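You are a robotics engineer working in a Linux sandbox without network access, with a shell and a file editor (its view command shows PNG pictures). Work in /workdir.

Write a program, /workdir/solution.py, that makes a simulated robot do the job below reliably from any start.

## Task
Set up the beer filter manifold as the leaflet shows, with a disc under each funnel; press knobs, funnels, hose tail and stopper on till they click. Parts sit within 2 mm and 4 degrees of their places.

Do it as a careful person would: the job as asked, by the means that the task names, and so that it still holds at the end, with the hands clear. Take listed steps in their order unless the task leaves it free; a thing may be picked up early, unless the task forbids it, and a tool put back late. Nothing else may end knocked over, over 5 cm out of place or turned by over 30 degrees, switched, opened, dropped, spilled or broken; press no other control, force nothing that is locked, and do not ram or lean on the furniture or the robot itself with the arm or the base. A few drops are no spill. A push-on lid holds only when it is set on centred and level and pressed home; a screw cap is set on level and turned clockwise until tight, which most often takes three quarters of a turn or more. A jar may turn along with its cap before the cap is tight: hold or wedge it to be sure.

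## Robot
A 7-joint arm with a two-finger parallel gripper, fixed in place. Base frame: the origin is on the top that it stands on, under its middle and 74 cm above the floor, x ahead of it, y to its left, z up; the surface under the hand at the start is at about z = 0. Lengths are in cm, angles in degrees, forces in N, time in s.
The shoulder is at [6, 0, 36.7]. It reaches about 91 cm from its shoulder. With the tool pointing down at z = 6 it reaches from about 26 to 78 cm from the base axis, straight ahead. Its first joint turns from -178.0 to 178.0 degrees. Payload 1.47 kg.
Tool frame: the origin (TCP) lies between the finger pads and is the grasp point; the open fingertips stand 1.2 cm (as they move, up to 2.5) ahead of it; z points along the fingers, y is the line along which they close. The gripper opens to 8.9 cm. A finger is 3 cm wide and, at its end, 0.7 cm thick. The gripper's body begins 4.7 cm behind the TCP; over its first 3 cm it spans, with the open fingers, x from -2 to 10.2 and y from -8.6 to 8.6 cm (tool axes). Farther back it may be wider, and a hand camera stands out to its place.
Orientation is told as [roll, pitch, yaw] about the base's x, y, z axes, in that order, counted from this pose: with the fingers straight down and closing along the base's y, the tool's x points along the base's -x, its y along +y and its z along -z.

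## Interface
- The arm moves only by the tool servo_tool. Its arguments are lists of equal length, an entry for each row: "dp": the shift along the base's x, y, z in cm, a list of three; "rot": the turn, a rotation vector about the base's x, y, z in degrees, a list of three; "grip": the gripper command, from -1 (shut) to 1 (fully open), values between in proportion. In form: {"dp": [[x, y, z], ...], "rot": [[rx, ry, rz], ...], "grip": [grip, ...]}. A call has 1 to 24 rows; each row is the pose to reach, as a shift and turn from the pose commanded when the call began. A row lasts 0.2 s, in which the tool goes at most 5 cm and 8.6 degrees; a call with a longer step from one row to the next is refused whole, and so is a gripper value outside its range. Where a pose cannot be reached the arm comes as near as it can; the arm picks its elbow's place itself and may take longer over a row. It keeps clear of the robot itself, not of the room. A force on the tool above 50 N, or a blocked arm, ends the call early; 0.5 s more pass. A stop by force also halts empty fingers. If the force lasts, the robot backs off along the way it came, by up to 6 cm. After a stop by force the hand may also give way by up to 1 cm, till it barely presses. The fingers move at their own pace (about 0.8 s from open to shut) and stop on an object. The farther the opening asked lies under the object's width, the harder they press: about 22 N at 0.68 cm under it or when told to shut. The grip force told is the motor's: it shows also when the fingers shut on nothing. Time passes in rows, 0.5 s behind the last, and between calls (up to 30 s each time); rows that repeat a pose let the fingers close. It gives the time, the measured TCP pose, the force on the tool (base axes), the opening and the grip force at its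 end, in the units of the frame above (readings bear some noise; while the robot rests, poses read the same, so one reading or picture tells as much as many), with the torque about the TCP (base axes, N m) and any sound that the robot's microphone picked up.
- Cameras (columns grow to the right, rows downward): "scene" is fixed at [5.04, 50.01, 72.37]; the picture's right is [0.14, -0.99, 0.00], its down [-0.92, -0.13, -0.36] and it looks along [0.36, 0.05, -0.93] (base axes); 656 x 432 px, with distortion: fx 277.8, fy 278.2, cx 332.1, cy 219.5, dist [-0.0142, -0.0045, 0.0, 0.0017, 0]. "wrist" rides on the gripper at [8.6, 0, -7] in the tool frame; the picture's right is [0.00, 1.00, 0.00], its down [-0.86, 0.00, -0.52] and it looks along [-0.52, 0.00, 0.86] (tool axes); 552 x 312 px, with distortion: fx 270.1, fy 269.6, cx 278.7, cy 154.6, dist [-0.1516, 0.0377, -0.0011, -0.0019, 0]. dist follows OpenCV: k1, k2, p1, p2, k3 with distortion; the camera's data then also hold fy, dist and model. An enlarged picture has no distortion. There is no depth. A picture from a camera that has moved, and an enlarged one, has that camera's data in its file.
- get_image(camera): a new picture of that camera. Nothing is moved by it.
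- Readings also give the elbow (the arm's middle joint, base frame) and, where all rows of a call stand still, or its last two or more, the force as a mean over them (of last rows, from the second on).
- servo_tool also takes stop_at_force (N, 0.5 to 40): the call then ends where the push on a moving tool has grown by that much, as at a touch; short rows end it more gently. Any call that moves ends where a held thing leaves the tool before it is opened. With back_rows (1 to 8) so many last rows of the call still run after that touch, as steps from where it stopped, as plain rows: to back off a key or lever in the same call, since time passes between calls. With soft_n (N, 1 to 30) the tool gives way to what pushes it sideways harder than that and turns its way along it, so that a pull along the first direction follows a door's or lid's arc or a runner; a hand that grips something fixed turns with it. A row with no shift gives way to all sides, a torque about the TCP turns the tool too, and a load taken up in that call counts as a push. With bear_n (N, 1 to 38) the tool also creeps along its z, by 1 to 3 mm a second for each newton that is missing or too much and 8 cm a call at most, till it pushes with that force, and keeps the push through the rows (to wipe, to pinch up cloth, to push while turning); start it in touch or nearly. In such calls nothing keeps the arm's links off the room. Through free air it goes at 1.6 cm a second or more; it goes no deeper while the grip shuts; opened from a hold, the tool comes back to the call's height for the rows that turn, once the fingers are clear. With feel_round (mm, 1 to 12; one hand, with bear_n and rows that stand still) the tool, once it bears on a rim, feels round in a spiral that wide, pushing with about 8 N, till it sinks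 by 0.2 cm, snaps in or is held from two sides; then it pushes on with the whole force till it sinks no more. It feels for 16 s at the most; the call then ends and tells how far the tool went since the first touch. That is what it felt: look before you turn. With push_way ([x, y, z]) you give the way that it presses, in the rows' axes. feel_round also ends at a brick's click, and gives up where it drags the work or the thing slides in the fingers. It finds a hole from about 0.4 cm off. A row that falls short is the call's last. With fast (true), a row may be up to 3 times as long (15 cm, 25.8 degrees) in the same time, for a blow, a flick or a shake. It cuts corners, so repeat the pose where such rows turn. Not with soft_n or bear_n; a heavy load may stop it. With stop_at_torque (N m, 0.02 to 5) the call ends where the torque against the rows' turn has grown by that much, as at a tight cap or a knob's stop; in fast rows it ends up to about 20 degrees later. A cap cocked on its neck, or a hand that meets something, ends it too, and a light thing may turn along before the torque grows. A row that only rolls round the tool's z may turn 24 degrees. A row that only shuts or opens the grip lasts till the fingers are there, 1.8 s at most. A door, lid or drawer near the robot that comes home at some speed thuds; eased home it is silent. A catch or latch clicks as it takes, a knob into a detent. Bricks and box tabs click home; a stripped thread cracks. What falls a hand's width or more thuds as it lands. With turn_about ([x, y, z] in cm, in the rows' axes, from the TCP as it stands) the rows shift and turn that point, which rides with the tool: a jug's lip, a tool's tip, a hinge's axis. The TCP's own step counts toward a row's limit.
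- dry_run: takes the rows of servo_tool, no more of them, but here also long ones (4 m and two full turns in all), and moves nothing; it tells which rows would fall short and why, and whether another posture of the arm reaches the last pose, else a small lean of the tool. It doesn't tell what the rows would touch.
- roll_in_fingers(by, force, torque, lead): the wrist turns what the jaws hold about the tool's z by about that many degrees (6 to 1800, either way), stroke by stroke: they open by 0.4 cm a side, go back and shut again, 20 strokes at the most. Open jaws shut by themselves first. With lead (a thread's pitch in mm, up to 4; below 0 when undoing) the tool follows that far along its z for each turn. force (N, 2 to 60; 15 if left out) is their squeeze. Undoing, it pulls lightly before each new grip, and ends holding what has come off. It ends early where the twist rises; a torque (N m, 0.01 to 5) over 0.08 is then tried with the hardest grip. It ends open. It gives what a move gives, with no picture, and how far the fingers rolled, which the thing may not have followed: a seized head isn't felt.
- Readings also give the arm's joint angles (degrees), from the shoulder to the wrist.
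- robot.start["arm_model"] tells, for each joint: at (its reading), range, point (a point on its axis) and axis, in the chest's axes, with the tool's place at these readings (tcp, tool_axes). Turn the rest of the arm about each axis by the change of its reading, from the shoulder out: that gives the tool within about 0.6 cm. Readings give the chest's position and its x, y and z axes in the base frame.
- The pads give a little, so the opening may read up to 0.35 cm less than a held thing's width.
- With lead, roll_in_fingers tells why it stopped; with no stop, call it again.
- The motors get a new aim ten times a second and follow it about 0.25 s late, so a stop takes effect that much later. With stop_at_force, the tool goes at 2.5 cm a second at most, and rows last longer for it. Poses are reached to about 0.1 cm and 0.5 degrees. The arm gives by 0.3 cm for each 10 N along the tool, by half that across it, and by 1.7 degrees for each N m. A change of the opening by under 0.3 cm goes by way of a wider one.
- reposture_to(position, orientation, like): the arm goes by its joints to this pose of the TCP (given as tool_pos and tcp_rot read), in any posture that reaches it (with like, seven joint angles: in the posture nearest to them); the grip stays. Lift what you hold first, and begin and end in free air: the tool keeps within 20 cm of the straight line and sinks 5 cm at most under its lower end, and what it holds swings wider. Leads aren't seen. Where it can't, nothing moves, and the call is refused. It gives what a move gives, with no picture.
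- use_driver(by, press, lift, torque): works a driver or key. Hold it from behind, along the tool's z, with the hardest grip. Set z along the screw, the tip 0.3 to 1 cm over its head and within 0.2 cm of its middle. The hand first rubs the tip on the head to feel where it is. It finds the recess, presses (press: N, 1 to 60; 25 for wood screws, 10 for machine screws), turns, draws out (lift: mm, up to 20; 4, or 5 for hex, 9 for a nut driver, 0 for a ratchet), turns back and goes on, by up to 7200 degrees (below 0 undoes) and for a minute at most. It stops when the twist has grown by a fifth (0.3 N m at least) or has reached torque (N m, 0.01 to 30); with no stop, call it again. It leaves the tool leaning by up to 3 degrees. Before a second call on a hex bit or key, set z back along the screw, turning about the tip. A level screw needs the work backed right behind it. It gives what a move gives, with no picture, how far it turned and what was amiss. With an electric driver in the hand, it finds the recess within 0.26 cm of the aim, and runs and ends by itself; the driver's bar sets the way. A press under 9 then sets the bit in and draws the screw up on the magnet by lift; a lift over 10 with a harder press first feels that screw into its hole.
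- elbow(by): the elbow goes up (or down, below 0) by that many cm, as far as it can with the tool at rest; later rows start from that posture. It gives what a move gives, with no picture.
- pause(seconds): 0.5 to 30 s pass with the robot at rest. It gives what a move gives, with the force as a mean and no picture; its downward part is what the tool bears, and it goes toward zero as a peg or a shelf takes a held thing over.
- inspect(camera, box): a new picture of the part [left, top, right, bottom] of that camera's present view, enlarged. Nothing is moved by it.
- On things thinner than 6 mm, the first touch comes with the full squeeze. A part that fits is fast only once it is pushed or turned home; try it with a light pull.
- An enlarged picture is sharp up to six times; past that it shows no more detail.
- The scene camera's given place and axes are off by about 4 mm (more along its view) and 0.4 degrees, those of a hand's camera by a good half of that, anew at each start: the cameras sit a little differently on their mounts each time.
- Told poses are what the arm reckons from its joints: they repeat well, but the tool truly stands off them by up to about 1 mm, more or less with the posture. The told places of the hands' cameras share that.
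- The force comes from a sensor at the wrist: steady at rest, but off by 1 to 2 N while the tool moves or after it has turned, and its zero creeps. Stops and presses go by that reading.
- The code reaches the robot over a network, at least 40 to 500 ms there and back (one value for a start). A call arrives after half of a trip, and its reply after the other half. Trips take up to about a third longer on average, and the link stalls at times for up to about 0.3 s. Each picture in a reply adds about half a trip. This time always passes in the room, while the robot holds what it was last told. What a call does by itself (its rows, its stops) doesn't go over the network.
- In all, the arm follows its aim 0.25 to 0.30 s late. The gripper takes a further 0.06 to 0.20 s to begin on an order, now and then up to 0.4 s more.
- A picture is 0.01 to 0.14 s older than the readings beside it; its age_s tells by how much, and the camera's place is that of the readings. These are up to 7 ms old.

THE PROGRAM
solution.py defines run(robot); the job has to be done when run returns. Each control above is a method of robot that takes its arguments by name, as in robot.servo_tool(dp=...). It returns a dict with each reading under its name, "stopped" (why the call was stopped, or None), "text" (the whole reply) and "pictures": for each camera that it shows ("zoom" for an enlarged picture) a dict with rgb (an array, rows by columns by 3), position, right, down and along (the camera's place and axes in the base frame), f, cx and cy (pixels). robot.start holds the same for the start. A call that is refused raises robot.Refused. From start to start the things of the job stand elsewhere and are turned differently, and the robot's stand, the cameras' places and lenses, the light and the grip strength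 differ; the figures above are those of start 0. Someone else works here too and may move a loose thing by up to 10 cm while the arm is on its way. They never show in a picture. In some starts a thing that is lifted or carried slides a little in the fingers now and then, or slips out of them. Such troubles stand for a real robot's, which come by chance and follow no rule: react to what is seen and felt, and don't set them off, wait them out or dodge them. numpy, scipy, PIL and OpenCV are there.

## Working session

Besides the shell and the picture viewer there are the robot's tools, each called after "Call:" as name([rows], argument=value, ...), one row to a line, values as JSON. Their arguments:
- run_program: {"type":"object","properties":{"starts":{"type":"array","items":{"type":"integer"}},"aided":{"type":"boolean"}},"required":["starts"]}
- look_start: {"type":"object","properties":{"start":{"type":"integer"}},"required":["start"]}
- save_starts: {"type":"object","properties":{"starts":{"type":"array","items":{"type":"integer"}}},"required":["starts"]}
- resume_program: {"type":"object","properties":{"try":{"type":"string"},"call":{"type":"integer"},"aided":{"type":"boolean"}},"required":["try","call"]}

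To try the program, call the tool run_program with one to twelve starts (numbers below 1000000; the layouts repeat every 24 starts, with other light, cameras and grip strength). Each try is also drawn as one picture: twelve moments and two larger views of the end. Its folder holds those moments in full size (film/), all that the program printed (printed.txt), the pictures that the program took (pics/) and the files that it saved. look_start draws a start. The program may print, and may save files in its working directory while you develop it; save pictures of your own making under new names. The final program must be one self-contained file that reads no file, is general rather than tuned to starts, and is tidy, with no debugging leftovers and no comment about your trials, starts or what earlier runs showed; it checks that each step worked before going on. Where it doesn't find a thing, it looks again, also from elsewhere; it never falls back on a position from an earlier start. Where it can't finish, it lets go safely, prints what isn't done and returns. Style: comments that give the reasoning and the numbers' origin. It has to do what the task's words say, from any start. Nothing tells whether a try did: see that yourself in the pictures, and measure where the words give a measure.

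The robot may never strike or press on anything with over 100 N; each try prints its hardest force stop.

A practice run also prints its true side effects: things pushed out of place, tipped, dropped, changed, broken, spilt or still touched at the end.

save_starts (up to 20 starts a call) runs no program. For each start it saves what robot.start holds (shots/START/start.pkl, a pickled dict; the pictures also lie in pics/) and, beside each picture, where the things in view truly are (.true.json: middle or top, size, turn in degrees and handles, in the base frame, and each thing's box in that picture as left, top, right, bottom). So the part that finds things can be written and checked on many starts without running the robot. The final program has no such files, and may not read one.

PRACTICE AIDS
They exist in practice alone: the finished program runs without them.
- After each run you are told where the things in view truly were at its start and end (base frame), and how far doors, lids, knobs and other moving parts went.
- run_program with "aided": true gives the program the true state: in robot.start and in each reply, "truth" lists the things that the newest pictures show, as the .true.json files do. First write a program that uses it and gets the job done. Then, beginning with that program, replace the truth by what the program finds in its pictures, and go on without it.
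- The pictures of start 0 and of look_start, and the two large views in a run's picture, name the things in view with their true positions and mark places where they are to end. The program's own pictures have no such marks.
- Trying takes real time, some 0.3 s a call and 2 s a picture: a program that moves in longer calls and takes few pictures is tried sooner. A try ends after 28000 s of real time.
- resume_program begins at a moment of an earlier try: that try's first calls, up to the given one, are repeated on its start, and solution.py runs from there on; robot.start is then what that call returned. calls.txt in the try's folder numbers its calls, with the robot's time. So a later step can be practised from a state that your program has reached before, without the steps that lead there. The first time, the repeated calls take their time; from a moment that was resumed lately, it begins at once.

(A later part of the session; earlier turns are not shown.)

```bash
cd /workdir && ls && wc -l src/*.py && cat src/h_job.py
```

```text
dev
pics
runs
shots
solution.py
src
start0
  175 src/a_geom.py
  167 src/b_view.py
  173 src/c_parts.py
  280 src/d_see.py
  228 src/e_arm.py
  201 src/f_plan.py
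  119 src/g_bench.py
  293 src/h_job.py
 1636 total
TOUCH = 4.0  # N: the force reading is off by up to 2 while the tool moves
PUSH = 9.0  # N: most clicks take less, and the pads begin to slip at 13
PRESS = 15.0  # N: for a stiff click, once the part is in its seat
STIFFNESS = 22.0  # N for each cm that the tool is sent on after it has touched
PATIENCE = 12  # steps in a row that may bring no part onto the manifold


class Job:
    """Takes the parts to the manifold one by one, in the leaflet's order, and checks each."""

    def __init__(self, robot):
        self.arm = Arm(robot)
        self.planner = Planner(self.arm)
        self.bench = Bench(self.arm, self.planner)
        # What needs a fresh look after a setback: a spot on the table, a station, or everything.
        self.stale, self.unsure, self.lost = None, None, True

    def next_kind(self):
        return next((kind for kind in KINDS if any(station.wants() is kind for station in self.bench.stations)), None)

    def work(self):
        self.arm.line(Pose([*self.arm.tool.place[:2], 42], self.arm.tool.axes), 4)
        most, idle = 0, 0
        while self.next_kind():
            if idle == PATIENCE:
                raise Setback(f"a {self.next_kind().name} could not be put on")
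            try:
                self.step(self.next_kind())
            except Setback as setback:
                print(f"Looking again, as {setback}.")
                if isinstance(setback, Dropped):
                    self.stale = self.arm.tool.place
                    self.arm.shift(5 * UP, 1.0)
            done = sum(station.filled for station in self.bench.stations)
            most, idle = (done, 0) if done > most else (most, idle + 1)

    def step(self, kind):
        """Go on from wherever the last step ended, till one more part is on or is set down within better reach."""
        if self.arm.load:
            self.set_down(self.arm.load.kind.resting(self.bench.clear_ground(self.arm.tool.place), 0))
        elif self.unsure and not self.lost:
            station, self.unsure = self.unsure, None
            self.check(station, self.station_view(station, station.filled))
        else:
            trip = self.approach(self.find(kind))
            self.take(trip)
            self.put_on(trip) if trip.station else self.set_down(trip.goal)
        if self.next_kind() is None:
            self.review()

    def find(self, kind):
        """The next part of the kind. Toppled ones go first, as they need most room on the manifold."""
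        bench, stale, self.stale = self.bench, self.stale, None
        if stale is not None and not self.lost:
            bench.look_round(stale)
        if self.lost or not any(thing.kind is kind for thing in bench.loose):
            bench.survey()
            self.lost = False
        things = [thing for thing in bench.loose if thing.kind is kind]
        if not things:
            raise Setback(f"no {kind.name} showed")
        return max(things, key=lambda thing: (thing.score > SURE, thing.tilt > 4, -apart(thing.middle, bench.manifold.place)))

    def plan(self, thing):
        """A trip to a seat or else, if the part is hemmed in or the wrong way up, to clear ground."""
        bench, kind = self.bench, thing.kind
        stations = sorted((station for station in bench.stations if station.wants() is kind),
                          key=lambda station: apart(station.seat(bench.manifold).place, thing.middle) > 3)
        # The fingertips that hold a disc land on the head's rim, and it sinks the rest of the way between them.
        for short, station in itertools.product([1.7] if kind is DISC else [0, kind.entry / 2], stations):
            goal = station.seat(bench.manifold).shifted(short * UP)
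            trip = self.planner.trip(thing, goal, station.blocks(bench.manifold), bench.blocks(thing, station))
            if trip:
                trip.station = station
                return trip
        spot = bench.clear_ground(thing.middle, thing)
        for tilt, swerve in itertools.product([tilt for tilt in kind.tilts if tilt < thing.tilt + 15], (0, 70, -70)):
            trip = self.planner.trip(thing, kind.resting(spot, tilt, bearing(SHOULDER - spot) + swerve), [], bench.blocks(thing))
            if trip:
                return trip
        bench.loose.remove(thing)
        bench.doubted.append(thing)
        self.stale = thing.middle
        raise Setback(f"there is no way to grasp the {kind.name}")

    def approach(self, thing):
        """Bring the open fingers round the part, looking at it twice on the way. Returns its trip."""
        trip = self.plan(thing)
        self.arm.open_to(trip.grasp.width + ROOM)
        self.bench.go(trip.pick.arrival, trip.pick.joints)
        try:
            for distance in (4.0, 0.0):
                self.close_in(trip, distance)
        except Setback:
            self.arm.line(trip.pick.arrival, 1.0)
            raise
        self.arm.trim(trip.pick.tool)
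        return trip

    def close_in(self, trip, distance):
        """Correct the trip by a close look, and go on till the hand is that far from the grasp."""
        arm, bench, thing = self.arm, self.bench, trip.thing
        seen = bench.close_look(thing)
        bench.loose.remove(thing)
        if seen is None:
            bench.doubted.append(thing)
            self.stale = thing.middle
            raise Setback(f"the {thing.kind.name} is not where it was")
        bench.loose.append(seen)
        if not seen.is_like(thing, 0.8):
            raise Setback(f"the {thing.kind.name} lies otherwise than it seemed")
        tool = trip.pick.tool.turned(swing(thing.pose.axis, seen.pose.axis), thing.middle).shifted(seen.middle - thing.middle)
        trip.thing, trip.pick.tool = seen, tool
        if not arm.can_reach(tool) or not arm.line(backed(tool, distance), 0.4, stop_at_force=TOUCH):
            self.planner.failed.append(tool)
            self.stale = thing.middle
            raise Setback(f"the hand did not get to the {thing.kind.name}")

    def take(self, trip):
        self.arm.open_to(0)
        if abs(self.arm.gap - trip.grasp.width) > 0.4:
            self.planner.failed.append(trip.pick.tool)
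            self.stale = trip.thing.middle
            self.let_go(trip.grasp.width + 1)
            raise Setback(f"the fingers did not close on the {trip.thing.kind.name}")
        self.bench.loose.remove(trip.thing)
        self.arm.load = trip.grasp
        # Straight up, as it may stand in a rack.
        self.arm.shift(6 * UP, 0.5)

    def let_go(self, width):
        self.arm.load = None
        self.arm.open_to(width + ROOM)
        self.arm.line(backed(self.arm.aim, 7), 1.0)

    def measure_load(self):
        """Learn from a picture how the part sits in the fingers."""
        arm, kind, pose = self.arm, self.arm.load.kind, self.arm.held()
        view = arm.close_view(kind.middle(pose), kind.shape.bound + 0.8)
        axes, sight = arm.tool.axes, view.camera.axes

        def fitted(guess):
            # Between flat pads it can only slide along them and turn about the line on which they close.
            return fit([view], [(kind.shape, Pose())], guess, (0.5, 0.1, 0.5), (1, 10, 1), 0.3, kind.shape.middle, axes=axes)

        fits = [fitted(pose)]
        if fits[0][1] < SURE + 0.15:
            coarse = view.reduced(pose.place, 14)
            guesses = [scan(coarse, kind, pose.turned(tilt * axes[:, 1], arm.tool.place).shifted(far * sight[:, 2]), 1.3, plane=sight.T[:2])
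                       for tilt in range(-24, 25, 8) for far in (0, 0.7)]
            fits += [fitted(guess.pose) for guess in sorted(guesses, key=lambda guess: -guess.score)[:4]]
        best, score = max(fits, key=lambda pair: pair[1])
        if score > LIKELY:
            arm.load.tool = best.inverse() @ arm.tool

    def tool_for(self, goal):
        """The tool's pose, turned as little as may be, that puts the held part at the goal."""
        part = self.arm.held()
        return self.arm.tool.turned(swing(part.axis, goal.axis), part.place).shifted(goal.place - part.place)

    def set_down(self, goal):
        """Lower the held part onto the table till it touches."""
        arm, bench, grasp = self.arm, self.bench, self.arm.load
        self.measure_load()
        stances = (self.planner.stance(goal.shifted(up * UP), grasp, bench.blocks(), False) for up in (0, 0.5, 1.5))
        stance = next(filter(None, stances), None)
        if stance is None:
            raise Setback(f"there is no way to set the {grasp.kind.name} down")
        bench.go(stance.arrival, stance.joints)
        if arm.line(stance.tool.shifted(1.5 * UP), 0.4, stop_at_force=TOUCH):
            arm.shift(-3.5 * UP, 0.15, stop_at_force=TOUCH)
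        bench.loose.append(Thing(grasp.kind, arm.held(), 1.0))
        self.let_go(grasp.width)

    def put_on(self, trip):
        arm, bench, station, kind = self.arm, self.bench, trip.station, trip.thing.kind
        for _ in range(3):
            self.sight(trip)
            seat = station.seat(bench.manifold)
            bench.go(trip.place.arrival.shifted((seat.place - trip.goal.place) * [1, 1, 0]), trip.place.joints)
            self.unsure = station
            self.measure_load()
            if self.insert(seat):
                self.let_go(trip.grasp.width)
                self.stale = seat.place
                self.check(station, arm.close_view(kind.middle(seat), kind.shape.bound + 0.8))
                return
            arm.shift(UP * (seat.place[2] + kind.entry + HOVER - arm.held().place[2]), 0.5)
            self.unsure = None
        self.planner.failed.append(trip.place.tool)
        raise Setback(f"the {kind.name} did not go into its seat")

    def sight(self, trip):
        """Measure where the seat is, with the hand turned as it will be there, so that the arm's errors cancel."""
        bench, tool = self.bench, trip.place.tool
        heading = bearing(tool.axes[:, 1]) + 90
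        lean = max(np.degrees(np.arctan2(tool.axis @ level(heading), -tool.axis[2])), -15)
        rim = trip.station.seat(bench.manifold).place + trip.thing.kind.entry * UP
        distance = np.linalg.norm(self.arm.camera(tool).place - trip.goal.place) + HOVER
        if not any(bench.locate(trip.station, bench.views_of(rim, 3.2, distance, [heading + swerve], lean)[0]) for swerve in (0, 90)):
            self.lost = True
            raise Setback("the manifold is not where it was")

    def insert(self, seat):
        """Lower the held part into its seat and push it home. False if it stays on the rim."""
        arm, kind = self.arm, self.arm.load.kind
        # What meets the seat first is the part's foot or, round a disc, the fingertips.
        lead = max(arm.held().place[2] - arm.lowest(), 0) if kind is DISC else 0
        gate = self.tool_for(seat.shifted(UP * (kind.entry + lead + 0.35)))
        if not arm.can_reach(self.tool_for(seat)) or not arm.line(gate, 0.4, stop_at_force=TOUCH):
            return False
        arm.trim(gate)
        arm.sounds.clear()

        def push(force):
            arm.shift(UP * (seat.place[2] - force / STIFFNESS - 0.15 - arm.held().place[2]), 0.15, stop_at_force=force)
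            if kind is DISC:
                return arm.held().place[2] < seat.place[2] + 0.22 or arm.lowest() < seat.place[2] + kind.entry + 0.15
            return arm.has_clicked() or arm.held().place[2] < seat.place[2] + max(kind.entry - 0.45, 0.25)

        force = TOUCH if kind is DISC else PUSH
        if not push(force):
            # The chamfers catch only about 0.12 cm, which is no more than the arm's own error at times.
            arm.feel_round(min(force, 7.0))
            if not push(force):
                return False
        if kind.clicks and not arm.has_clicked():
            push(PRESS)
        return True

    def station_view(self, station, layer, swerve=0):
        kind, seat = station.takes[layer][0], station.seat(self.bench.manifold, layer)
        heading = bearing(self.arm.tool.axes[:, 1]) + 90 + swerve
        return self.bench.views_of(kind.middle(seat), kind.shape.bound + 0.8, 18 + kind.shape.height / 2, [heading], 5)[0]

    def check(self, station, view):
        """Count the station's next part as on if the view shows it seated and, where it must, it has clicked."""
        bench, kind = self.bench, station.wants()
        is_seated, seen = bench.seated(station, station.filled, view)
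        is_there = seen.score > LIKELY and apart(seen.pose.place, station.seat(bench.manifold).place) < 0.4
        bench.loose = [thing for thing in bench.loose if not (thing.kind is kind and thing.is_like(seen, 1.5))]
        if is_there and (not self.arm.has_clicked() if kind.clicks else not is_seated):
            self.press(station)
            is_seated, seen = bench.seated(station, station.filled, self.station_view(station, station.filled))
        if not (is_there and self.arm.has_clicked() if kind.clicks else is_seated):
            bench.loose += [seen] if seen.score > SURE else []
            raise Setback(f"the {kind.name} is not home")
        station.filled += 1
        self.stale = self.unsure = None
        self.arm.sounds.clear()

    def press(self, station):
        """Press on the part's top with the fingertips; on a funnel, with one on either side of its rim."""
        arm, kind = self.arm, station.wants()
        gap, force = 4.6 if kind is FUNNEL else 0.4, PRESS if kind.clicks else TOUCH
        stances = (self.planner.stance(station.seat(self.bench.manifold), Grasp(kind, touching(UP * kind.shape.height, lean, gap), gap),
                                       self.bench.blocks(station), False) for lean in LEANS[:7])
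        stance = next(filter(None, stances), None)
        if stance:
            arm.open_to(gap)
            self.bench.go(stance.arrival, stance.joints)
            arm.line(stance.tool.shifted(-0.3 * UP), 0.3, stop_at_force=TOUCH)
            arm.shift(-UP * (force / STIFFNESS + 0.4), 0.06, stop_at_force=force)
            arm.shift(5 * UP, 1.0)

    def review(self):
        """Look once more at the lids, the only parts that are still loose."""
        for station in [station for station in self.bench.stations if station.takes[-1][0] is LID]:
            layer = station.filled - 1
            if not any(self.bench.seated(station, layer, self.station_view(station, layer, swerve))[0] for swerve in (0, 90)):
                station.filled, self.unsure, self.stale = layer, station, station.seat(self.bench.manifold, layer).place

    def finish(self):
        """Put down whatever is held, and leave the hand open and well above the work."""
        with contextlib.suppress(Setback):
            if self.arm.load:
                self.step(self.arm.load.kind)
        with contextlib.suppress(Setback):
            self.arm.shift(8 * UP, 1.0, stop_at_force=TOUCH)
            if not self.arm.load:
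                self.arm.open_to(WIDEST)


def run(robot):
    job = Job(robot)
    try:
        job.work()
    except Setback as setback:
        print(f"Stopped, as {setback}.")
    job.finish()
    for station in job.bench.stations:
        for kind, _ in station.takes[station.filled:]:
            print(f"Not done: the {kind.name} on the {station.name}.")
```

```bash
cd /workdir && cat src/g_bench.py && cat dev/hooks.py && cat dev/build.sh
```

```text
UNEXPLORED = box(Pose(), (-200, -200, 0), (200, 200, 31), 0)  # nothing on the table is taller than the leaflet


class Bench:
    """What is known of the table and the things on it, and the looks that keep it up to date."""

    def __init__(self, arm, planner):
        self.arm, self.planner, self.stations, self.manifold = arm, planner, manifold_stations(), None
        self.fixtures, self.loose, self.doubted, self.table, self.is_calibrated = [UNEXPLORED], [], [], None, False

    def blocks(self, *but):
        blocks = ROBOT_STAND + POST + self.fixtures + [block for thing in self.loose if thing not in but for block in thing.blocks()]
        if self.manifold is not None:
            blocks += manifold_frame_blocks(self.manifold)
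            blocks += [block for station in self.stations if station not in but for block in station.blocks(self.manifold)]
        return blocks

    def pieces(self):
        return [piece for station in self.stations for piece in station.pieces(Pose())]

    def missing(self, kind):
        """How many parts of the kind are neither on the manifold nor known to be on the table."""
        wanted = sum(taken is kind for station in self.stations for taken, _ in station.takes[station.filled:])
        return wanted - sum(thing.kind is kind for thing in self.loose)

    def go(self, pose, joints=None):
        self.planner.travel(pose, self.arm.kinematics.solve([pose])[0][0] if joints is None else joints, self.blocks())

    def views_of(self, point, span, distance, headings, lean=15):
        """Pictures of the point and that much (cm) round it, from as near those headings as may be."""
        views = []
        for heading in headings:
            stance = self.planner.viewpoint(point, distance, heading, self.blocks(), lean)
            if stance is None:
                raise Setback("there is nowhere to look from")
            self.go(stance.arrival, stance.joints)
            views.append(self.arm.close_view(point, span))
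        return views

    def sweep(self):
        """Pictures of all the table within reach, from an arc round the robot."""
        views, size = [], np.tile(self.arm.lens["rgb"].shape[1::-1], 2)
        for i, heading in enumerate(np.arange(-108, 109, 18) * (1 if self.arm.joints[0] < 0 else -1)):
            # The picture's wide side lies along the reach. Its inner half needs only every other stop.
            self.go(hand(SHOULDER + 40 * level(heading) + 45 * UP, heading + 90, 18))
            views += [self.arm.enlarged(size * [left, 0.045, left + 0.507, 0.552]) for left in (0.428, 0.138)[:2 - i % 2]]
        return views

    def survey(self):
        """Find everything afresh."""
        chart = Chart(self.sweep())
        balance(self.arm.rig, chart.views)
        leaflet = find_leaflet(chart)
        manifold, score = fit(chart.views, self.pieces(), find_manifold(chart), (1, 1, FIXED), (FIXED, FIXED, 2), 0.8)
        if leaflet is None or score < LIKELY:
            raise Setback("the leaflet or the manifold did not show")
        if not self.is_calibrated:
            manifold = calibrate(self.arm.rig, chart.views, self.pieces(), manifold)
        self.manifold, self.table, self.fixtures, self.loose = manifold, find_table(chart), leaflet_blocks(leaflet), []
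        self.fixtures += find_racks(chart, self.blocks())
        self.add_parts(chart)
        if not self.is_calibrated:
            # Close views from all sides tell the camera's mounting, which the fine work rests on.
            middle, outward = manifold.place + 8 * UP, bearing(manifold.place - SHOULDER)
            views = self.views_of(middle, 7, 16, outward + np.array([0, 90, -90, 180]), lean=0)
            views += self.views_of(middle, 9, 18, outward + np.array([90, -90]), lean=30)
            self.manifold = calibrate(self.arm.rig, views + chart.views, self.pieces(), manifold)
            self.is_calibrated = True

    def add_parts(self, chart, near=None):
        # Those that are easiest to tell come first, and rule out their places for the others.
        for kind in (FUNNEL, LID, DISC, KNOB, TAIL, HEAD, STOPPER):
            if self.missing(kind) > 0:
                for thing in find_parts(chart, kind, self.missing(kind), self.table, self.blocks(), near, self.doubted):
                    self.loose.append(grounded(thing, thing.middle + 40 * UP, 0.6))
                    self.fixtures += self.loose[-1].stand()

    def look_round(self, point):
        """Bring the loose parts near the point up to date."""
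        spot = np.array([point[0], point[1], 2.0])
        views = self.views_of(spot, 15, 38, bearing(spot - SHOULDER) + np.array([70, 0, -70]))
        screens = [(block, block.pose) for block in self.blocks() if block.opaque]
        for thing in [thing for thing in self.loose if apart(thing.middle, spot) < 12]:
            seen = refine(views, thing, 0.5, screens)
            if seen.score < SURE or not seen.is_like(thing, 0.7):
                self.loose.remove(thing)
        self.add_parts(Chart(views), spot)

    def close_look(self, thing):
        """The part as it shows from here, or None if it isn't where it was."""
        view = self.arm.close_view(thing.middle, thing.kind.shape.bound + 1.2)
        guesses = [thing, scan(view.reduced(thing.middle, 12), thing.kind, thing.pose, 1.5)]
        seen = max((refine([view], guess) for guess in guesses), key=lambda other: other.score)
        return grounded(seen, view.camera.place, 0.35) if seen.score > LIKELY else None

    def locate(self, station, view):
        """Correct the manifold's place by what the view shows of the station; False if it isn't there."""
        held, about = [(self.arm.load.kind.shape, self.arm.held())], station.seat(Pose()).place
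        pose, score = max((fit([view], station.pieces(Pose()), self.manifold, (0.5, 0.5, FIXED), [FIXED] * 3, reach, about, held)
                           for reach in (0.3, 0.9)), key=lambda pair: pair[1])
        if score > LIKELY:
            self.manifold = pose
        return score > LIKELY

    def seated(self, station, layer, view):
        """Does the view show the station's part of that layer in its seat? Also returns the part as it shows."""
        kind, seat = station.takes[layer][0], station.seat(self.manifold, layer)
        below = station.pieces(self.manifold)[:layer + 1]
        (flat, score), free = (fit([view], [(kind.shape, Pose())], seat, *spreads, 0.3, kind.shape.middle, below)
                               for spreads in (((0.5, 0.5, FIXED), [FIXED] * 3), ([0.5] * 3, [5] * 3)))
        # A part that is tilted or too high matches clearly better when the fit may tilt and lift it.
        return score > max(LIKELY, 0.75 * free[1]) and apart(flat.place, seat.place) < 0.2, Thing(kind, *free)

    def clear_ground(self, near, *but):
        """The spot within easy reach, and well in from the table's edge, that has most room round it."""
        spots = np.array([SHOULDER + r * level(a) for r in range(38, 58, 4) for a in range(-100, 101, 4)])
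        spots = spots[self.table.distance(spots) < -13]
        gaps = room([Pose(spot) for spot in spots], np.array([[0, 0, z, 0] for z in (1, 8, 16)], float), self.blocks(*but))
        return spots[np.argmax(np.minimum(gaps, 13) - 0.02 * np.linalg.norm(spots - near, axis=1))]


# ---------------------------------------------------------------- development hooks (not part of the final file)
import time as _time, traceback as _tb, pickle as _pk, os as _os
_log = open("log.txt", "w"); _T0 = _time.time(); _S = {"t": 0, "n": 0}; _print = print
def LOG(*a):
    _log.write("[%4.0f %4.0fs #%d] " % (_time.time() - _T0, _S["t"], _S["n"]) + " ".join(str(np.round(x, 2).tolist()) if isinstance(x, (np.ndarray, float, np.floating)) else str(x) for x in a) + "\n"); _log.flush()
def print(*a):
    LOG("PRINT", *a); _print(*a)
def _wrap(cls, name):
    def deco(f):
        old = getattr(cls, name)
        setattr(cls, name, lambda self, *a, **k: f(old, self, *a, **k))
    return deco
_VIEWS = []
def _mark(view, pieces, name, screens=()):
    im = np.ascontiguousarray(np.clip(view.picture["rgb"][..., ::-1] * 1.3, 0, 255).astype(np.uint8))
    for p in Outline(view, pieces, screens).pixels: cv2.circle(im, tuple((p * 16).astype(int).tolist()), 14, (0, 255, 0), -1, cv2.LINE_AA, 4)
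    cv2.imwrite("m%03d_%s.jpg" % (_S["n"], name.replace(" ", "")), im)
@_wrap(Arm, "note")
def _(old, self, r):
    _S["t"] = r.get("t", _S["t"]); _S["n"] += _S.get("on", 0); _S["on"] = 1
    heard = re.findall(r"heard:.*", r["text"])
    if heard and heard != ["heard: snap"]: LOG("   ", heard)
    if r.get("stopped") and "as much as was asked" not in r["stopped"]: LOG("    STOPPED", r["stopped"], r.get("tool_pos"), r.get("contact_force"), r.get("finger_gap"))
    if "would fall short" in r["text"]: LOG("    DRY", r["text"][:400])
    _S["truth"] = r.get("truth") or _S.get("truth")
    return old(self, r)
@_wrap(Arm, "enlarged")
def _(old, self, c):
    v = old(self, c); _VIEWS[:] = [v]; return v
@_wrap(Bench, "survey")
def _(old, self):
    LOG("survey"); old(self)
    LOG("  manifold", self.manifold.place, bearing(self.manifold.axes[:, 0]), "rig", self.arm.rig.error.place, turn_vector(self.arm.rig.error.axes), "racks", len(self.fixtures))
    LOG("  found", " ".join("%s%s:%.2f%s" % (t.kind.name[-4:], t.pose.place.round(1).tolist(), t.score, "t%d" % t.tilt if t.tilt > 3 else "") for t in self.loose))
@_wrap(Bench, "look_round")
def _(old, self, p):
    before = list(self.loose); old(self, p)
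    LOG("look_round", p, "gone", [(t.kind.name, t.middle.round(1).tolist()) for t in before if t not in self.loose], "new", [(t.kind.name, t.middle.round(1).tolist(), round(t.tilt), round(t.score, 2)) for t in self.loose if t not in before])
@_wrap(Bench, "close_look")
def _(old, self, t):
    r = old(self, t)
    LOG("  look", *(["none"] if r is None else [r.score, "d", r.middle - t.middle, "tilt", r.tilt, "low", r.kind.lowest(r.pose), "along%", _S["along"]]))
    _mark(_VIEWS[0], [(t.kind.shape, (r or t).pose)], "look" + t.kind.name[-4:]); return r
@_wrap(Bench, "locate")
def _(old, self, st, v):
    a = self.manifold; r = old(self, st, v); held = [(self.arm.load.kind.shape, self.arm.held())] if self.arm.load else []
    LOG("  seat", r, match([v], st.pieces(self.manifold), held), "d", (self.manifold.place - a.place)[:2]); _mark(v, st.pieces(self.manifold), "seat", held); return r
@_wrap(Job, "plan")
def _(old, self, t):
    r = old(self, t); g = r.grasp; tip = g.tool.apply([0, 0, fingertip(g.width)])
    LOG("PLAN", t.kind.name, t.pose.place, "t%d" % t.tilt, "->", r.station.name if r.station else r.goal.place, "a%.0f w%.1f" % (angle(g.tool.axis, -UP) * np.sign(g.tool.axis[0]), g.width), "tip", tip[[0, 2]], "gaps", r.pick.gap, r.place.gap); return r
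@_wrap(Job, "take")
def _(old, self, trip):
    e = self.arm.tool.place - trip.pick.tool.place; old(self, trip); LOG("  took err", e, "gap", self.arm.gap, "F", self.arm.force)
@_wrap(Job, "measure_load")
def _(old, self):
    k, a = self.arm.load.kind, self.arm.held(); old(self); b = self.arm.held(); ax = self.arm.tool.axes
    LOG("  load", match(_VIEWS, [(k.shape, b)]), "d", (k.middle(b) - k.middle(a)) @ ax, "turn", swing(a.axis, b.axis) @ ax); _mark(_VIEWS[0], [(k.shape, b)], "load" + k.name[-4:])
@_wrap(Job, "insert")
def _(old, self, seat, *a, **k):
    r = old(self, seat, *a, **k); LOG("  insert", r, (self.arm.held().place - seat.place) @ self.arm.tool.axes, "F", self.arm.force @ self.arm.tool.axes, self.arm.sounds); return r
@_wrap(Job, "press")
def _(old, self, *a):
    r = old(self, *a); LOG("  PRESSED", self.arm.sounds); return r
@_wrap(Bench, "seated")
def _(old, self, st, layer, view):
    ok, t = old(self, st, layer, view); kind, seat = t.kind, st.seat(self.manifold, layer); below = st.pieces(self.manifold)[:layer + 1]
    flat, sc = fit([view], [(kind.shape, Pose())], seat, (0.5, 0.5, FIXED), [FIXED] * 3, 0.3, kind.shape.middle, below)
    d = t.middle - kind.middle(seat); ray = kind.middle(seat) - view.camera.place
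    LOG("  check", kind.name, ok, "flat", sc, (flat.place - seat.place)[:2], "free", t.score, "along%", 100 * (d @ ray) / (ray @ ray), "tilt", t.tilt); _mark(view, [(kind.shape, t.pose)], "check" + kind.name[-4:], below)
    return ok, t
@_wrap(Arm, "feel_round")
def _(old, self, f):
    a = self.held().place; old(self, f); LOG("  FEEL", (self.held().place - a) @ self.tool.axes)
@_wrap(Arm, "run")
def _(old, self, control, *a, **k):
    t = self.tool; r = old(self, control, *a, **k)
    if control == "pause" and np.linalg.norm(t.place - self.tool.place) > 0.08: LOG("    settled", self.tool.place - t.place)
    return r
_grounded = grounded
def grounded(thing, eye, within):
    r = _grounded(thing, eye, within); ray = thing.middle - eye; _S["along"] = 100 * ((thing.middle - r.middle) @ ray) / (ray @ ray); return r
def _consts():
    g = globals(); c = {n: v for n, v in g.items() if isinstance(v, (Kind, Shape, Block)) or (isinstance(v, type) and v.__module__ == __name__)}
    c.update({"shape" + k.name: k.shape for k in KINDS}); c.update({"stand%d" % i: b for i, b in enumerate(ROBOT_STAND)}); return c
def _dump(job):
    ids = {id(v): n for n, v in _consts().items()}; ids[id(job.arm.robot)] = "robot"
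    class P(_pk.Pickler):
        def persistent_id(self, o): return ids.get(id(o))
        def reducer_override(self, o): return (object.__new__, (type(o),), o.__dict__) if type(o).__module__ == __name__ and not isinstance(o, type) else NotImplemented
    with open("state%03d.pkl" % _S["n"], "wb") as f: P(f).dump(job)
def _restore(robot, path):
    c = _consts(); c["robot"] = robot
    class U(_pk.Unpickler):
        def persistent_load(self, n): return c[n]
    job = U(open(path, "rb")).load(); _S["n"], _S["on"] = int(path[-7:-4]), 0; job.arm.note(robot.start); return job
@_wrap(Job, "step")
def _(old, self, *a):
    _dump(self); return old(self, *a)
_run = run
def run(robot):
    if "wrist" not in robot.start["pictures"]: robot.start["pictures"]["wrist"] = robot.get_image(camera="wrist")["pictures"]["wrist"]
    try: globals().get("experiment", _run)(robot)
    except Exception: LOG(_tb.format_exc()); raise
    LOG("END")
#!/bin/bash
# usage: build.sh [final]
cd /workdir; python - "$@" <<'PY'
import glob,sys
parts=[open(f).read().strip('\n') for f in sorted(glob.glob('src/*.py'))]
s='\n\n\n'.join(parts)+'\n'
if 'final' not in sys.argv: s+=open('dev/hooks.py').read()
for extra in sys.argv[1:]:
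    if extra.endswith('.py'): s+=open(extra).read()
open('solution.py','w').write(s); compile(s,'solution.py','exec'); print(len(s.splitlines()),'lines')
PY
```

```bash
cd /workdir && cat src/a_geom.py src/b_view.py
```

```text
import contextlib
import itertools
import re

import cv2
import numpy as np
from scipy.spatial.distance import cdist
from scipy.spatial.transform import Rotation

UP = np.array([0.0, 0.0, 1.0])
SHOULDER = np.array([6.0, 0.0, 0.0])  # the foot of the first joint's axis


def unit(v):
    v = np.asarray(v, float)
    return v / np.maximum(np.linalg.norm(v, axis=-1, keepdims=True), 1e-12)


def turn(vector):
    """The matrix of a rotation vector in degrees."""
    return Rotation.from_rotvec(np.asarray(vector, float), degrees=True).as_matrix()


def turn_vector(matrix):
    return Rotation.from_matrix(matrix).as_rotvec(degrees=True)


def swing(a, b):
    """The rotation vector of the shortest turn from direction a to direction b."""
    normal = np.cross(a, b)
    if np.linalg.norm(normal) < 1e-9:
        normal = across(a)
    return unit(normal) * angle(a, b)


def angle(a, b):
    return np.degrees(np.arctan2(np.linalg.norm(np.cross(a, b)), np.dot(a, b)))


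def across(axis):
    """Some unit vector at right angles to the axis."""
    return unit(np.cross(axis, np.eye(3)[np.argmin(np.abs(axis))]))


def wrap(degrees):
    return (degrees + 180.0) % 360.0 - 180.0


def bearing(v):
    return np.degrees(np.arctan2(v[1], v[0]))


def level(degrees):
    """The level unit vector with that bearing."""
    return np.array([np.cos(np.radians(degrees)), np.sin(np.radians(degrees)), 0.0])


def apart(a, b):
    """The distance between two points as seen from above."""
    return np.hypot(a[0] - b[0], a[1] - b[1])


class Pose:
    """A rigid motion: the place and the axes (columns) of one frame in another."""

    def __init__(self, place=(0.0, 0.0, 0.0), axes=np.eye(3)):
        self.place, self.axes = np.array(place, float), np.array(axes, float)

    def __matmul__(self, other):
        return Pose(self.apply(other.place), self.axes @ other.axes)

    def inverse(self):
        return Pose(-self.place @ self.axes, self.axes.T)

    def apply(self, points):
        return np.asarray(points, float) @ self.axes.T + self.place

    def local(self, points):
        return (np.asarray(points, float) - self.place) @ self.axes

    def shifted(self, shift):
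        return Pose(self.place + shift, self.axes)

    def turned(self, vector, about):
        matrix = turn(vector)
        return Pose(about + matrix @ (self.place - about), matrix @ self.axes)

    @property
    def axis(self):
        return self.axes[:, 2]


def standing(foot, axis=UP):
    """The pose of a round part from the middle of its foot and its axis."""
    return Pose(foot, turn(swing(UP, axis)))


class Shape:
    """A solid of revolution, given by its half section: (radius, height) corners, counterclockwise."""

    CELL = 0.02

    def __init__(self, section, unseen=()):
        self.section = np.array(section, float)
        self.radius, self.height = self.section.max(0)
        self.bottom = self.section[:, 1].min()
        self.middle = np.array([0.0, 0.0, (self.bottom + self.height) / 2])
        self.bound = np.hypot(self.radius, (self.height - self.bottom) / 2)
        self.rims = [i for i, (r, _) in enumerate(self.section) if r > 0 and i not in unseen]
        cells = (self.section - [0, self.bottom]) / self.CELL + [0, 1]
        size = np.ceil(cells.max(0)).astype(int) + 3
        solid = np.zeros(size[::-1], np.uint8)
        cv2.fillPoly(solid, [np.round(cells * 16).astype(np.int32)], 1, shift=4)
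        # Worn down by two cells, so that a point on the surface does not hide itself.
        self.solid = cv2.erode(solid, np.ones((5, 5), np.uint8)).astype(bool)
        self.known = {}

    def hides(self, points, eye):
        """Which of the points (own frame) does the solid hide from the eye?"""
        ways = unit(eye - points)
        nearest = np.einsum("ij,ij->i", self.middle - points, ways)
        close = np.linalg.norm(points + nearest[:, None] * ways - self.middle, axis=1) < self.bound
        steps = np.maximum(nearest[close, None] + np.arange(-self.bound, self.bound, 0.06), 0)
        samples = points[close, None] + steps[..., None] * ways[close, None]
        rows = np.clip((samples[..., 2] - self.bottom) / self.CELL + 1.5, 0, len(self.solid) - 1)
        columns = np.minimum(np.hypot(samples[..., 0], samples[..., 1]) / self.CELL + 0.5, self.solid.shape[1] - 1)
        hidden = np.zeros(len(points), bool)
        hidden[close] = self.solid[rows.astype(int), columns.astype(int)].any(1)
        return hidden

    def edges(self, eye, spacing):
        """Points, tangents and weights (own frame) of the rims and side outlines that show from the eye."""
        sight = eye - self.middle
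        # As the solid is round, eyes at about the same slant and distance share one result, turned about the axis.
        key = round(angle(sight, UP) / 1.5), round(10 * np.log(np.linalg.norm(sight))), round(4 * np.log(spacing))
            slant = np.radians(1.5 * key[0])
            self.known[key] = self.trace(self.middle + np.exp(key[1] / 10) * np.array([np.sin(slant), 0, np.cos(slant)]), np.exp(key[2] / 4))
        points, tangents, weights = self.known[key]
        axes = turn(UP * bearing(sight))
        return points @ axes.T, tangents @ axes.T, weights

    def trace(self, eye, spacing):
        points, tangents = [], []
        for r, z in self.section[self.rims]:
            # Spread evenly as the eye sees the rim, not as it is.
            phi = np.linspace(0, 2 * np.pi, 361)
            ring, along = np.c_[r * np.cos(phi), r * np.sin(phi), z + 0 * phi], np.c_[-np.sin(phi), np.cos(phi), 0 * phi]
            length = np.cumsum(np.linalg.norm(np.cross(along, unit(eye - ring)), axis=1)) * r * phi[1]
            chosen = np.searchsorted(length, np.arange(spacing / 2, length[-1], spacing))
            points.append(ring[chosen])
            tangents.append(along[chosen])
        for (r0, z0), (r1, z1) in zip(self.section, self.section[1:]):
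            if z1 - z0 < 0.2 or r0 == 0:
                continue
            # A cone's outline lies where its normal is at right angles to the line of sight.
            cosine = (r0 + (r1 - r0) / (z1 - z0) * (eye[2] - z0)) / max(eye[0], 1e-6)
            if abs(cosine) < 1:
                for phi in np.arccos(cosine) * np.array([-1, 1]):
                    ends = np.array([[r * np.cos(phi), r * np.sin(phi), z] for r, z in ((r0, z0), (r1, z1))])
                    count = int(np.linalg.norm(np.cross(ends[1] - ends[0], unit(eye - ends[0]))) / spacing) + 1
                    points.append(ends[0] + np.outer((np.arange(count) + 0.5) / count, ends[1] - ends[0]))
                    tangents.append(np.tile(unit(ends[1] - ends[0]), (count, 1)))
        points, tangents = np.vstack(points), np.vstack(tangents)
        seen = ~self.hides(points, eye)
        points, tangents = points[seen], tangents[seen]
        # An edge with the solid on both of its sides may not show at all, so it counts for less.
        ways = unit(points - eye)
        aside = 0.15 * unit(np.cross(tangents, ways))
        behind = points + 2 * self.bound * ways
        inner = self.hides(behind + aside, eye) & self.hides(behind - aside, eye)
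        # Rims that fall on one line share its weight, or any straight edge would pass for all of them.
        gaps = cdist(ways, ways) * np.linalg.norm(eye - self.middle) / spacing
        crowd = np.exp(-0.5 * (gaps / 0.6) ** 2).sum(1) / 1.5  # 1 for a point of a lone line
        return points, tangents, np.where(inner, 0.25, 1.0) / np.maximum(crowd, 1)
# Hue, its spread, and the least and most saturation, read from pictures balanced on the table.
COLOURS = {"green": (128, 30, 0.25, 1), "red": (2, 14, 0.4, 1), "blue": (217, 20, 0.35, 1), "amber": (33, 12, 0.22, 0.7),
           "cream": (40, 25, 0.085, 0.2), "ivory": (40, 30, 0.07, 0.22), "pale": (50, 50, 0.035, 0.11),
           "steel": (0, 180, 0, 0.1), "black": (0, 180, 0, 0.3)}


class Rig:
    """What is learnt about the hand's camera: how it truly sits against its told place, and its colour cast."""

    def __init__(self):
        self.error, self.cast = Pose(), np.ones(3, np.float32)


class View:
    """An enlarged (and so undistorted) picture, with its camera's told pose and its edge field."""

    def __init__(self, picture, told, rig, screens=()):
        self.picture, self.told, self.rig, self.screens, self.tints = picture, told, rig, list(screens), {}
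        self.f, self.centre, rgb = picture["f"], np.array([picture["cx"], picture["cy"]]), np.ascontiguousarray(picture["rgb"])
        # A picture is pure black where it reaches beyond what the camera sees.
        self.valid = cv2.dilate(255 * (rgb.max(2) > 0).astype(np.uint8), np.ones((3, 3), np.uint8))
        self.valid = cv2.erode(self.valid, np.ones((11, 11), np.uint8), borderValue=0)
        self.rgb = cv2.GaussianBlur(rgb.astype(np.float32), (0, 0), 0.9)
        self.slopes = [cv2.Sobel(self.rgb, cv2.CV_32F, *order, scale=1 / 8) for order in ((1, 0), (0, 1))]
        # Most of a picture is bare table, so the lower slopes measure the grain.
        self.grain = max(np.percentile(np.linalg.norm(self.slopes[0], axis=2)[self.valid > 0], 35), 0.25)
        self.field = edge_field(*self.slopes, self.grain) * (self.valid > 0)[..., None]

    @property
    def camera(self):
        return self.told @ self.rig.error

    def reduced(self, point, scale):
        """The same view with no more than about that many pixels to the centimetre at the point."""
        factor = scale / self.scale(point)
        if factor > 0.7:
            return self
        cx, cy = (self.centre + 0.5) * factor - 0.5
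        rgb = cv2.resize(self.picture["rgb"], None, fx=factor, fy=factor, interpolation=cv2.INTER_AREA)
        return View(dict(self.picture, rgb=rgb, f=self.f * factor, cx=cx, cy=cy), self.told, self.rig, self.screens)

    def tint(self, colour):
        """1 where the picture has that colour, else 0. The table counts as neutral grey."""
        if colour not in self.tints:
            rgb = cv2.GaussianBlur(self.rgb, (0, 0), 0.8) / self.rig.cast
            hue, saturation, value = cv2.split(cv2.cvtColor(rgb, cv2.COLOR_RGB2HSV))
            middle, spread, least, most = COLOURS[colour]
            fits = (np.abs(wrap(hue - middle)) <= spread) & (saturation >= least) & (saturation <= most)
            if colour in ("black", "ivory", "pale"):
                small = cv2.resize(np.clip(value, 0, 255).astype(np.uint8), None, fx=1 / 8, fy=1 / 8, interpolation=cv2.INTER_AREA)
                around = cv2.resize(cv2.medianBlur(small, 19), value.shape[::-1])
                fits &= value < 0.75 * around if colour == "black" else value > 1.15 * around
            self.tints[colour] = (fits & (self.valid > 0)).astype(np.float32)
        return self.tints[colour]

    def pixels(self, points):
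        seen = self.camera.local(points)
        return seen[..., :2] / np.maximum(seen[..., 2:], 0.1) * self.f + self.centre

    def rays(self, pixels):
        flat = (np.asarray(pixels, float) - self.centre) / self.f
        return np.concatenate([flat, np.ones_like(flat[..., :1])], -1) @ self.camera.axes.T

    def at_height(self, pixels, z):
        rays = self.rays(pixels)
        return self.camera.place + rays * (z - self.camera.place[2]) / np.minimum(rays[..., 2:], -1e-3)

    def scale(self, point):
        """Pixels to the centimetre at that point."""
        return self.f / max(self.camera.local(point)[2], 1.0)

    def shows(self, points):
        return sample(self.valid, self.pixels(points)) > 200

    def sees(self, points, screens=()):
        """Which of the points show, with none of the screens ((shape, pose) pairs) in the way?"""
        seen, eye = self.shows(points), self.camera.place
        for shape, pose in [*self.screens, *screens]:
            if seen.any():
                seen[seen] = ~shape.hides(pose.local(points[seen]), pose.local(eye))
        return seen

    def margin(self, point):
        """How far (pixels) the point lies inside the picture's border."""
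        pixel = self.pixels(point)
        return min(*pixel, *(self.valid.shape[::-1] - pixel))


def sample(image, pixels):
    """The image's values at fractional pixels; 0 outside it."""
    pixels = np.asarray(pixels, np.float32)
    if pixels.size == 0:
        return np.zeros(pixels.shape[:-1] + image.shape[2:], image.dtype)
    grid = pixels if pixels.ndim == 3 else pixels.reshape(-1, 1, 2)
    return cv2.remap(image, np.ascontiguousarray(grid), None, cv2.INTER_LINEAR).reshape(pixels.shape[:-1] + image.shape[2:])


def edge_field(dx, dy, grain):
    """Edge directions as doubled angles (so their sign drops out): length 1 for a sharp edge, 0 for grain and shading."""
    xx, yy, xy = (dx * dx).sum(2), (dy * dy).sum(2), (dx * dy).sum(2)
    # Shading keeps its slope when it is blurred; an edge loses most of it.
    kept = (dx * cv2.GaussianBlur(dx, (0, 0), 3.5) + dy * cv2.GaussianBlur(dy, (0, 0), 3.5)).sum(2) / (xx + yy + 1e-6)
    return np.dstack([xx - yy, 2 * xy]) * (np.clip(3.5 * (1 - kept), 0, 1) / (xx + yy + (3 * grain) ** 2))[..., None]


class Outline:
    """The edges that a view should show of the pieces ((shape, pose) pairs), as a point every few pixels."""

    def __init__(self, view, pieces, screens=(), spacing=4.0):
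        eye, found = view.camera.place, []
        for shape, pose in pieces:
            points, tangents, weights = np.zeros((0, 3)), np.zeros((0, 3)), np.zeros(0)
            if view.margin(pose.apply(shape.middle)) > -1.5 * shape.bound * view.scale(pose.place):
                points, tangents, weights = shape.edges(pose.local(eye), spacing / view.scale(pose.place))
            points, tangents = pose.apply(points), tangents @ pose.axes.T
            seen = view.sees(points, [other for other in [*pieces, *screens] if other[1] is not pose])
            found.append((points[seen], tangents[seen], weights[seen]))
        self.points, tangents, self.weights = (np.concatenate(column) for column in zip(*found))
        self.view, self.pixels = view, view.pixels(self.points)
        across_x, across_y = unit(view.pixels(self.points + 0.01 * tangents) - self.pixels).T[::-1] * [[-1], [1]]
        self.normals = np.c_[across_x, across_y]
        self.doubled = np.c_[across_x ** 2 - across_y ** 2, 2 * across_x * across_y]

    def support(self):
        """The weighted sum of how well the picture's edges follow it: 1 a point if perfectly, 0 by chance."""
        return float((sample(self.view.field, self.pixels) * self.doubled).sum(1) @ self.weights)


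class EdgeSearch:
    """The picture's edges within reach (pixels) of each point of an outline, measured along its normal."""

    def __init__(self, outline, reach):
        view, normals, seen = outline.view, outline.normals, outline.view.camera.local(outline.points)
        steps = np.arange(-reach, reach + 0.1, 0.5)
        grid = outline.pixels[:, None] + steps[:, None] * normals[:, None]
        dx, dy = (sample(slope, grid) for slope in view.slopes)
        slope = np.linalg.norm(dx * normals[:, None, :1] + dy * normals[:, None, 1:], axis=2)
        before, here, after = slope[:, :-2], slope[:, 1:-1], slope[:, 2:]
        self.offsets = steps[1:-1] + 0.25 * np.clip((after - before) / np.maximum(2 * here - before - after, 1e-6), -2, 2)
        strength = np.maximum((sample(view.field, grid[:, 1:-1]) * outline.doubled[:, None]).sum(2), 0)
        self.strength = strength ** 2 * ((here > before) & (here >= after))
        # How many pixels each point moves along its normal for a shift of 1 cm in the room.
        rates = np.c_[normals, -(normals * seen[:, :2]).sum(1) / seen[:, 2]] * view.f / seen[:, 2:]
        self.rates, self.points, self.weights = rates @ view.camera.axes.T, outline.points, outline.weights

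    def motion(self, about, axes=np.eye(3)):
        """The same for shifts along the axes (cm) and turns round them (degrees), as six columns."""
        return np.c_[self.rates @ axes, np.radians(np.cross(self.points - about, self.rates) @ axes)]


def settle(searches, rates, spreads, blurs, so_far=0.0):
    """The change of the unknowns that lays the outlines on the picture's edges.

    Each point is drawn to the edges near it, with a range (blurs, pixels) that shrinks step by step,
    so that it ends on one edge or lets go. Spreads are the unknowns' expected sizes.
    """
    offsets, strength, trust = (np.concatenate([getattr(s, name) for s in searches]) for name in ("offsets", "strength", "weights"))
    change, stiffness = np.zeros(rates.shape[1]), 4 / np.asarray(spreads, float) ** 2
    for blur in np.repeat(blurs, 3):
        pull = strength * np.exp(-0.5 * ((offsets - (rates @ change)[:, None]) / blur) ** 2)
        total = pull.sum(1)
        aims, weights = (pull * offsets).sum(1) / (total + 1e-9), np.sqrt(trust) * total / (total + 0.2) / blur ** 2
        change = np.linalg.solve((rates.T * weights) @ rates + np.diag(stiffness),
                                 rates.T @ (weights * aims) - stiffness * so_far)
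    return change
```

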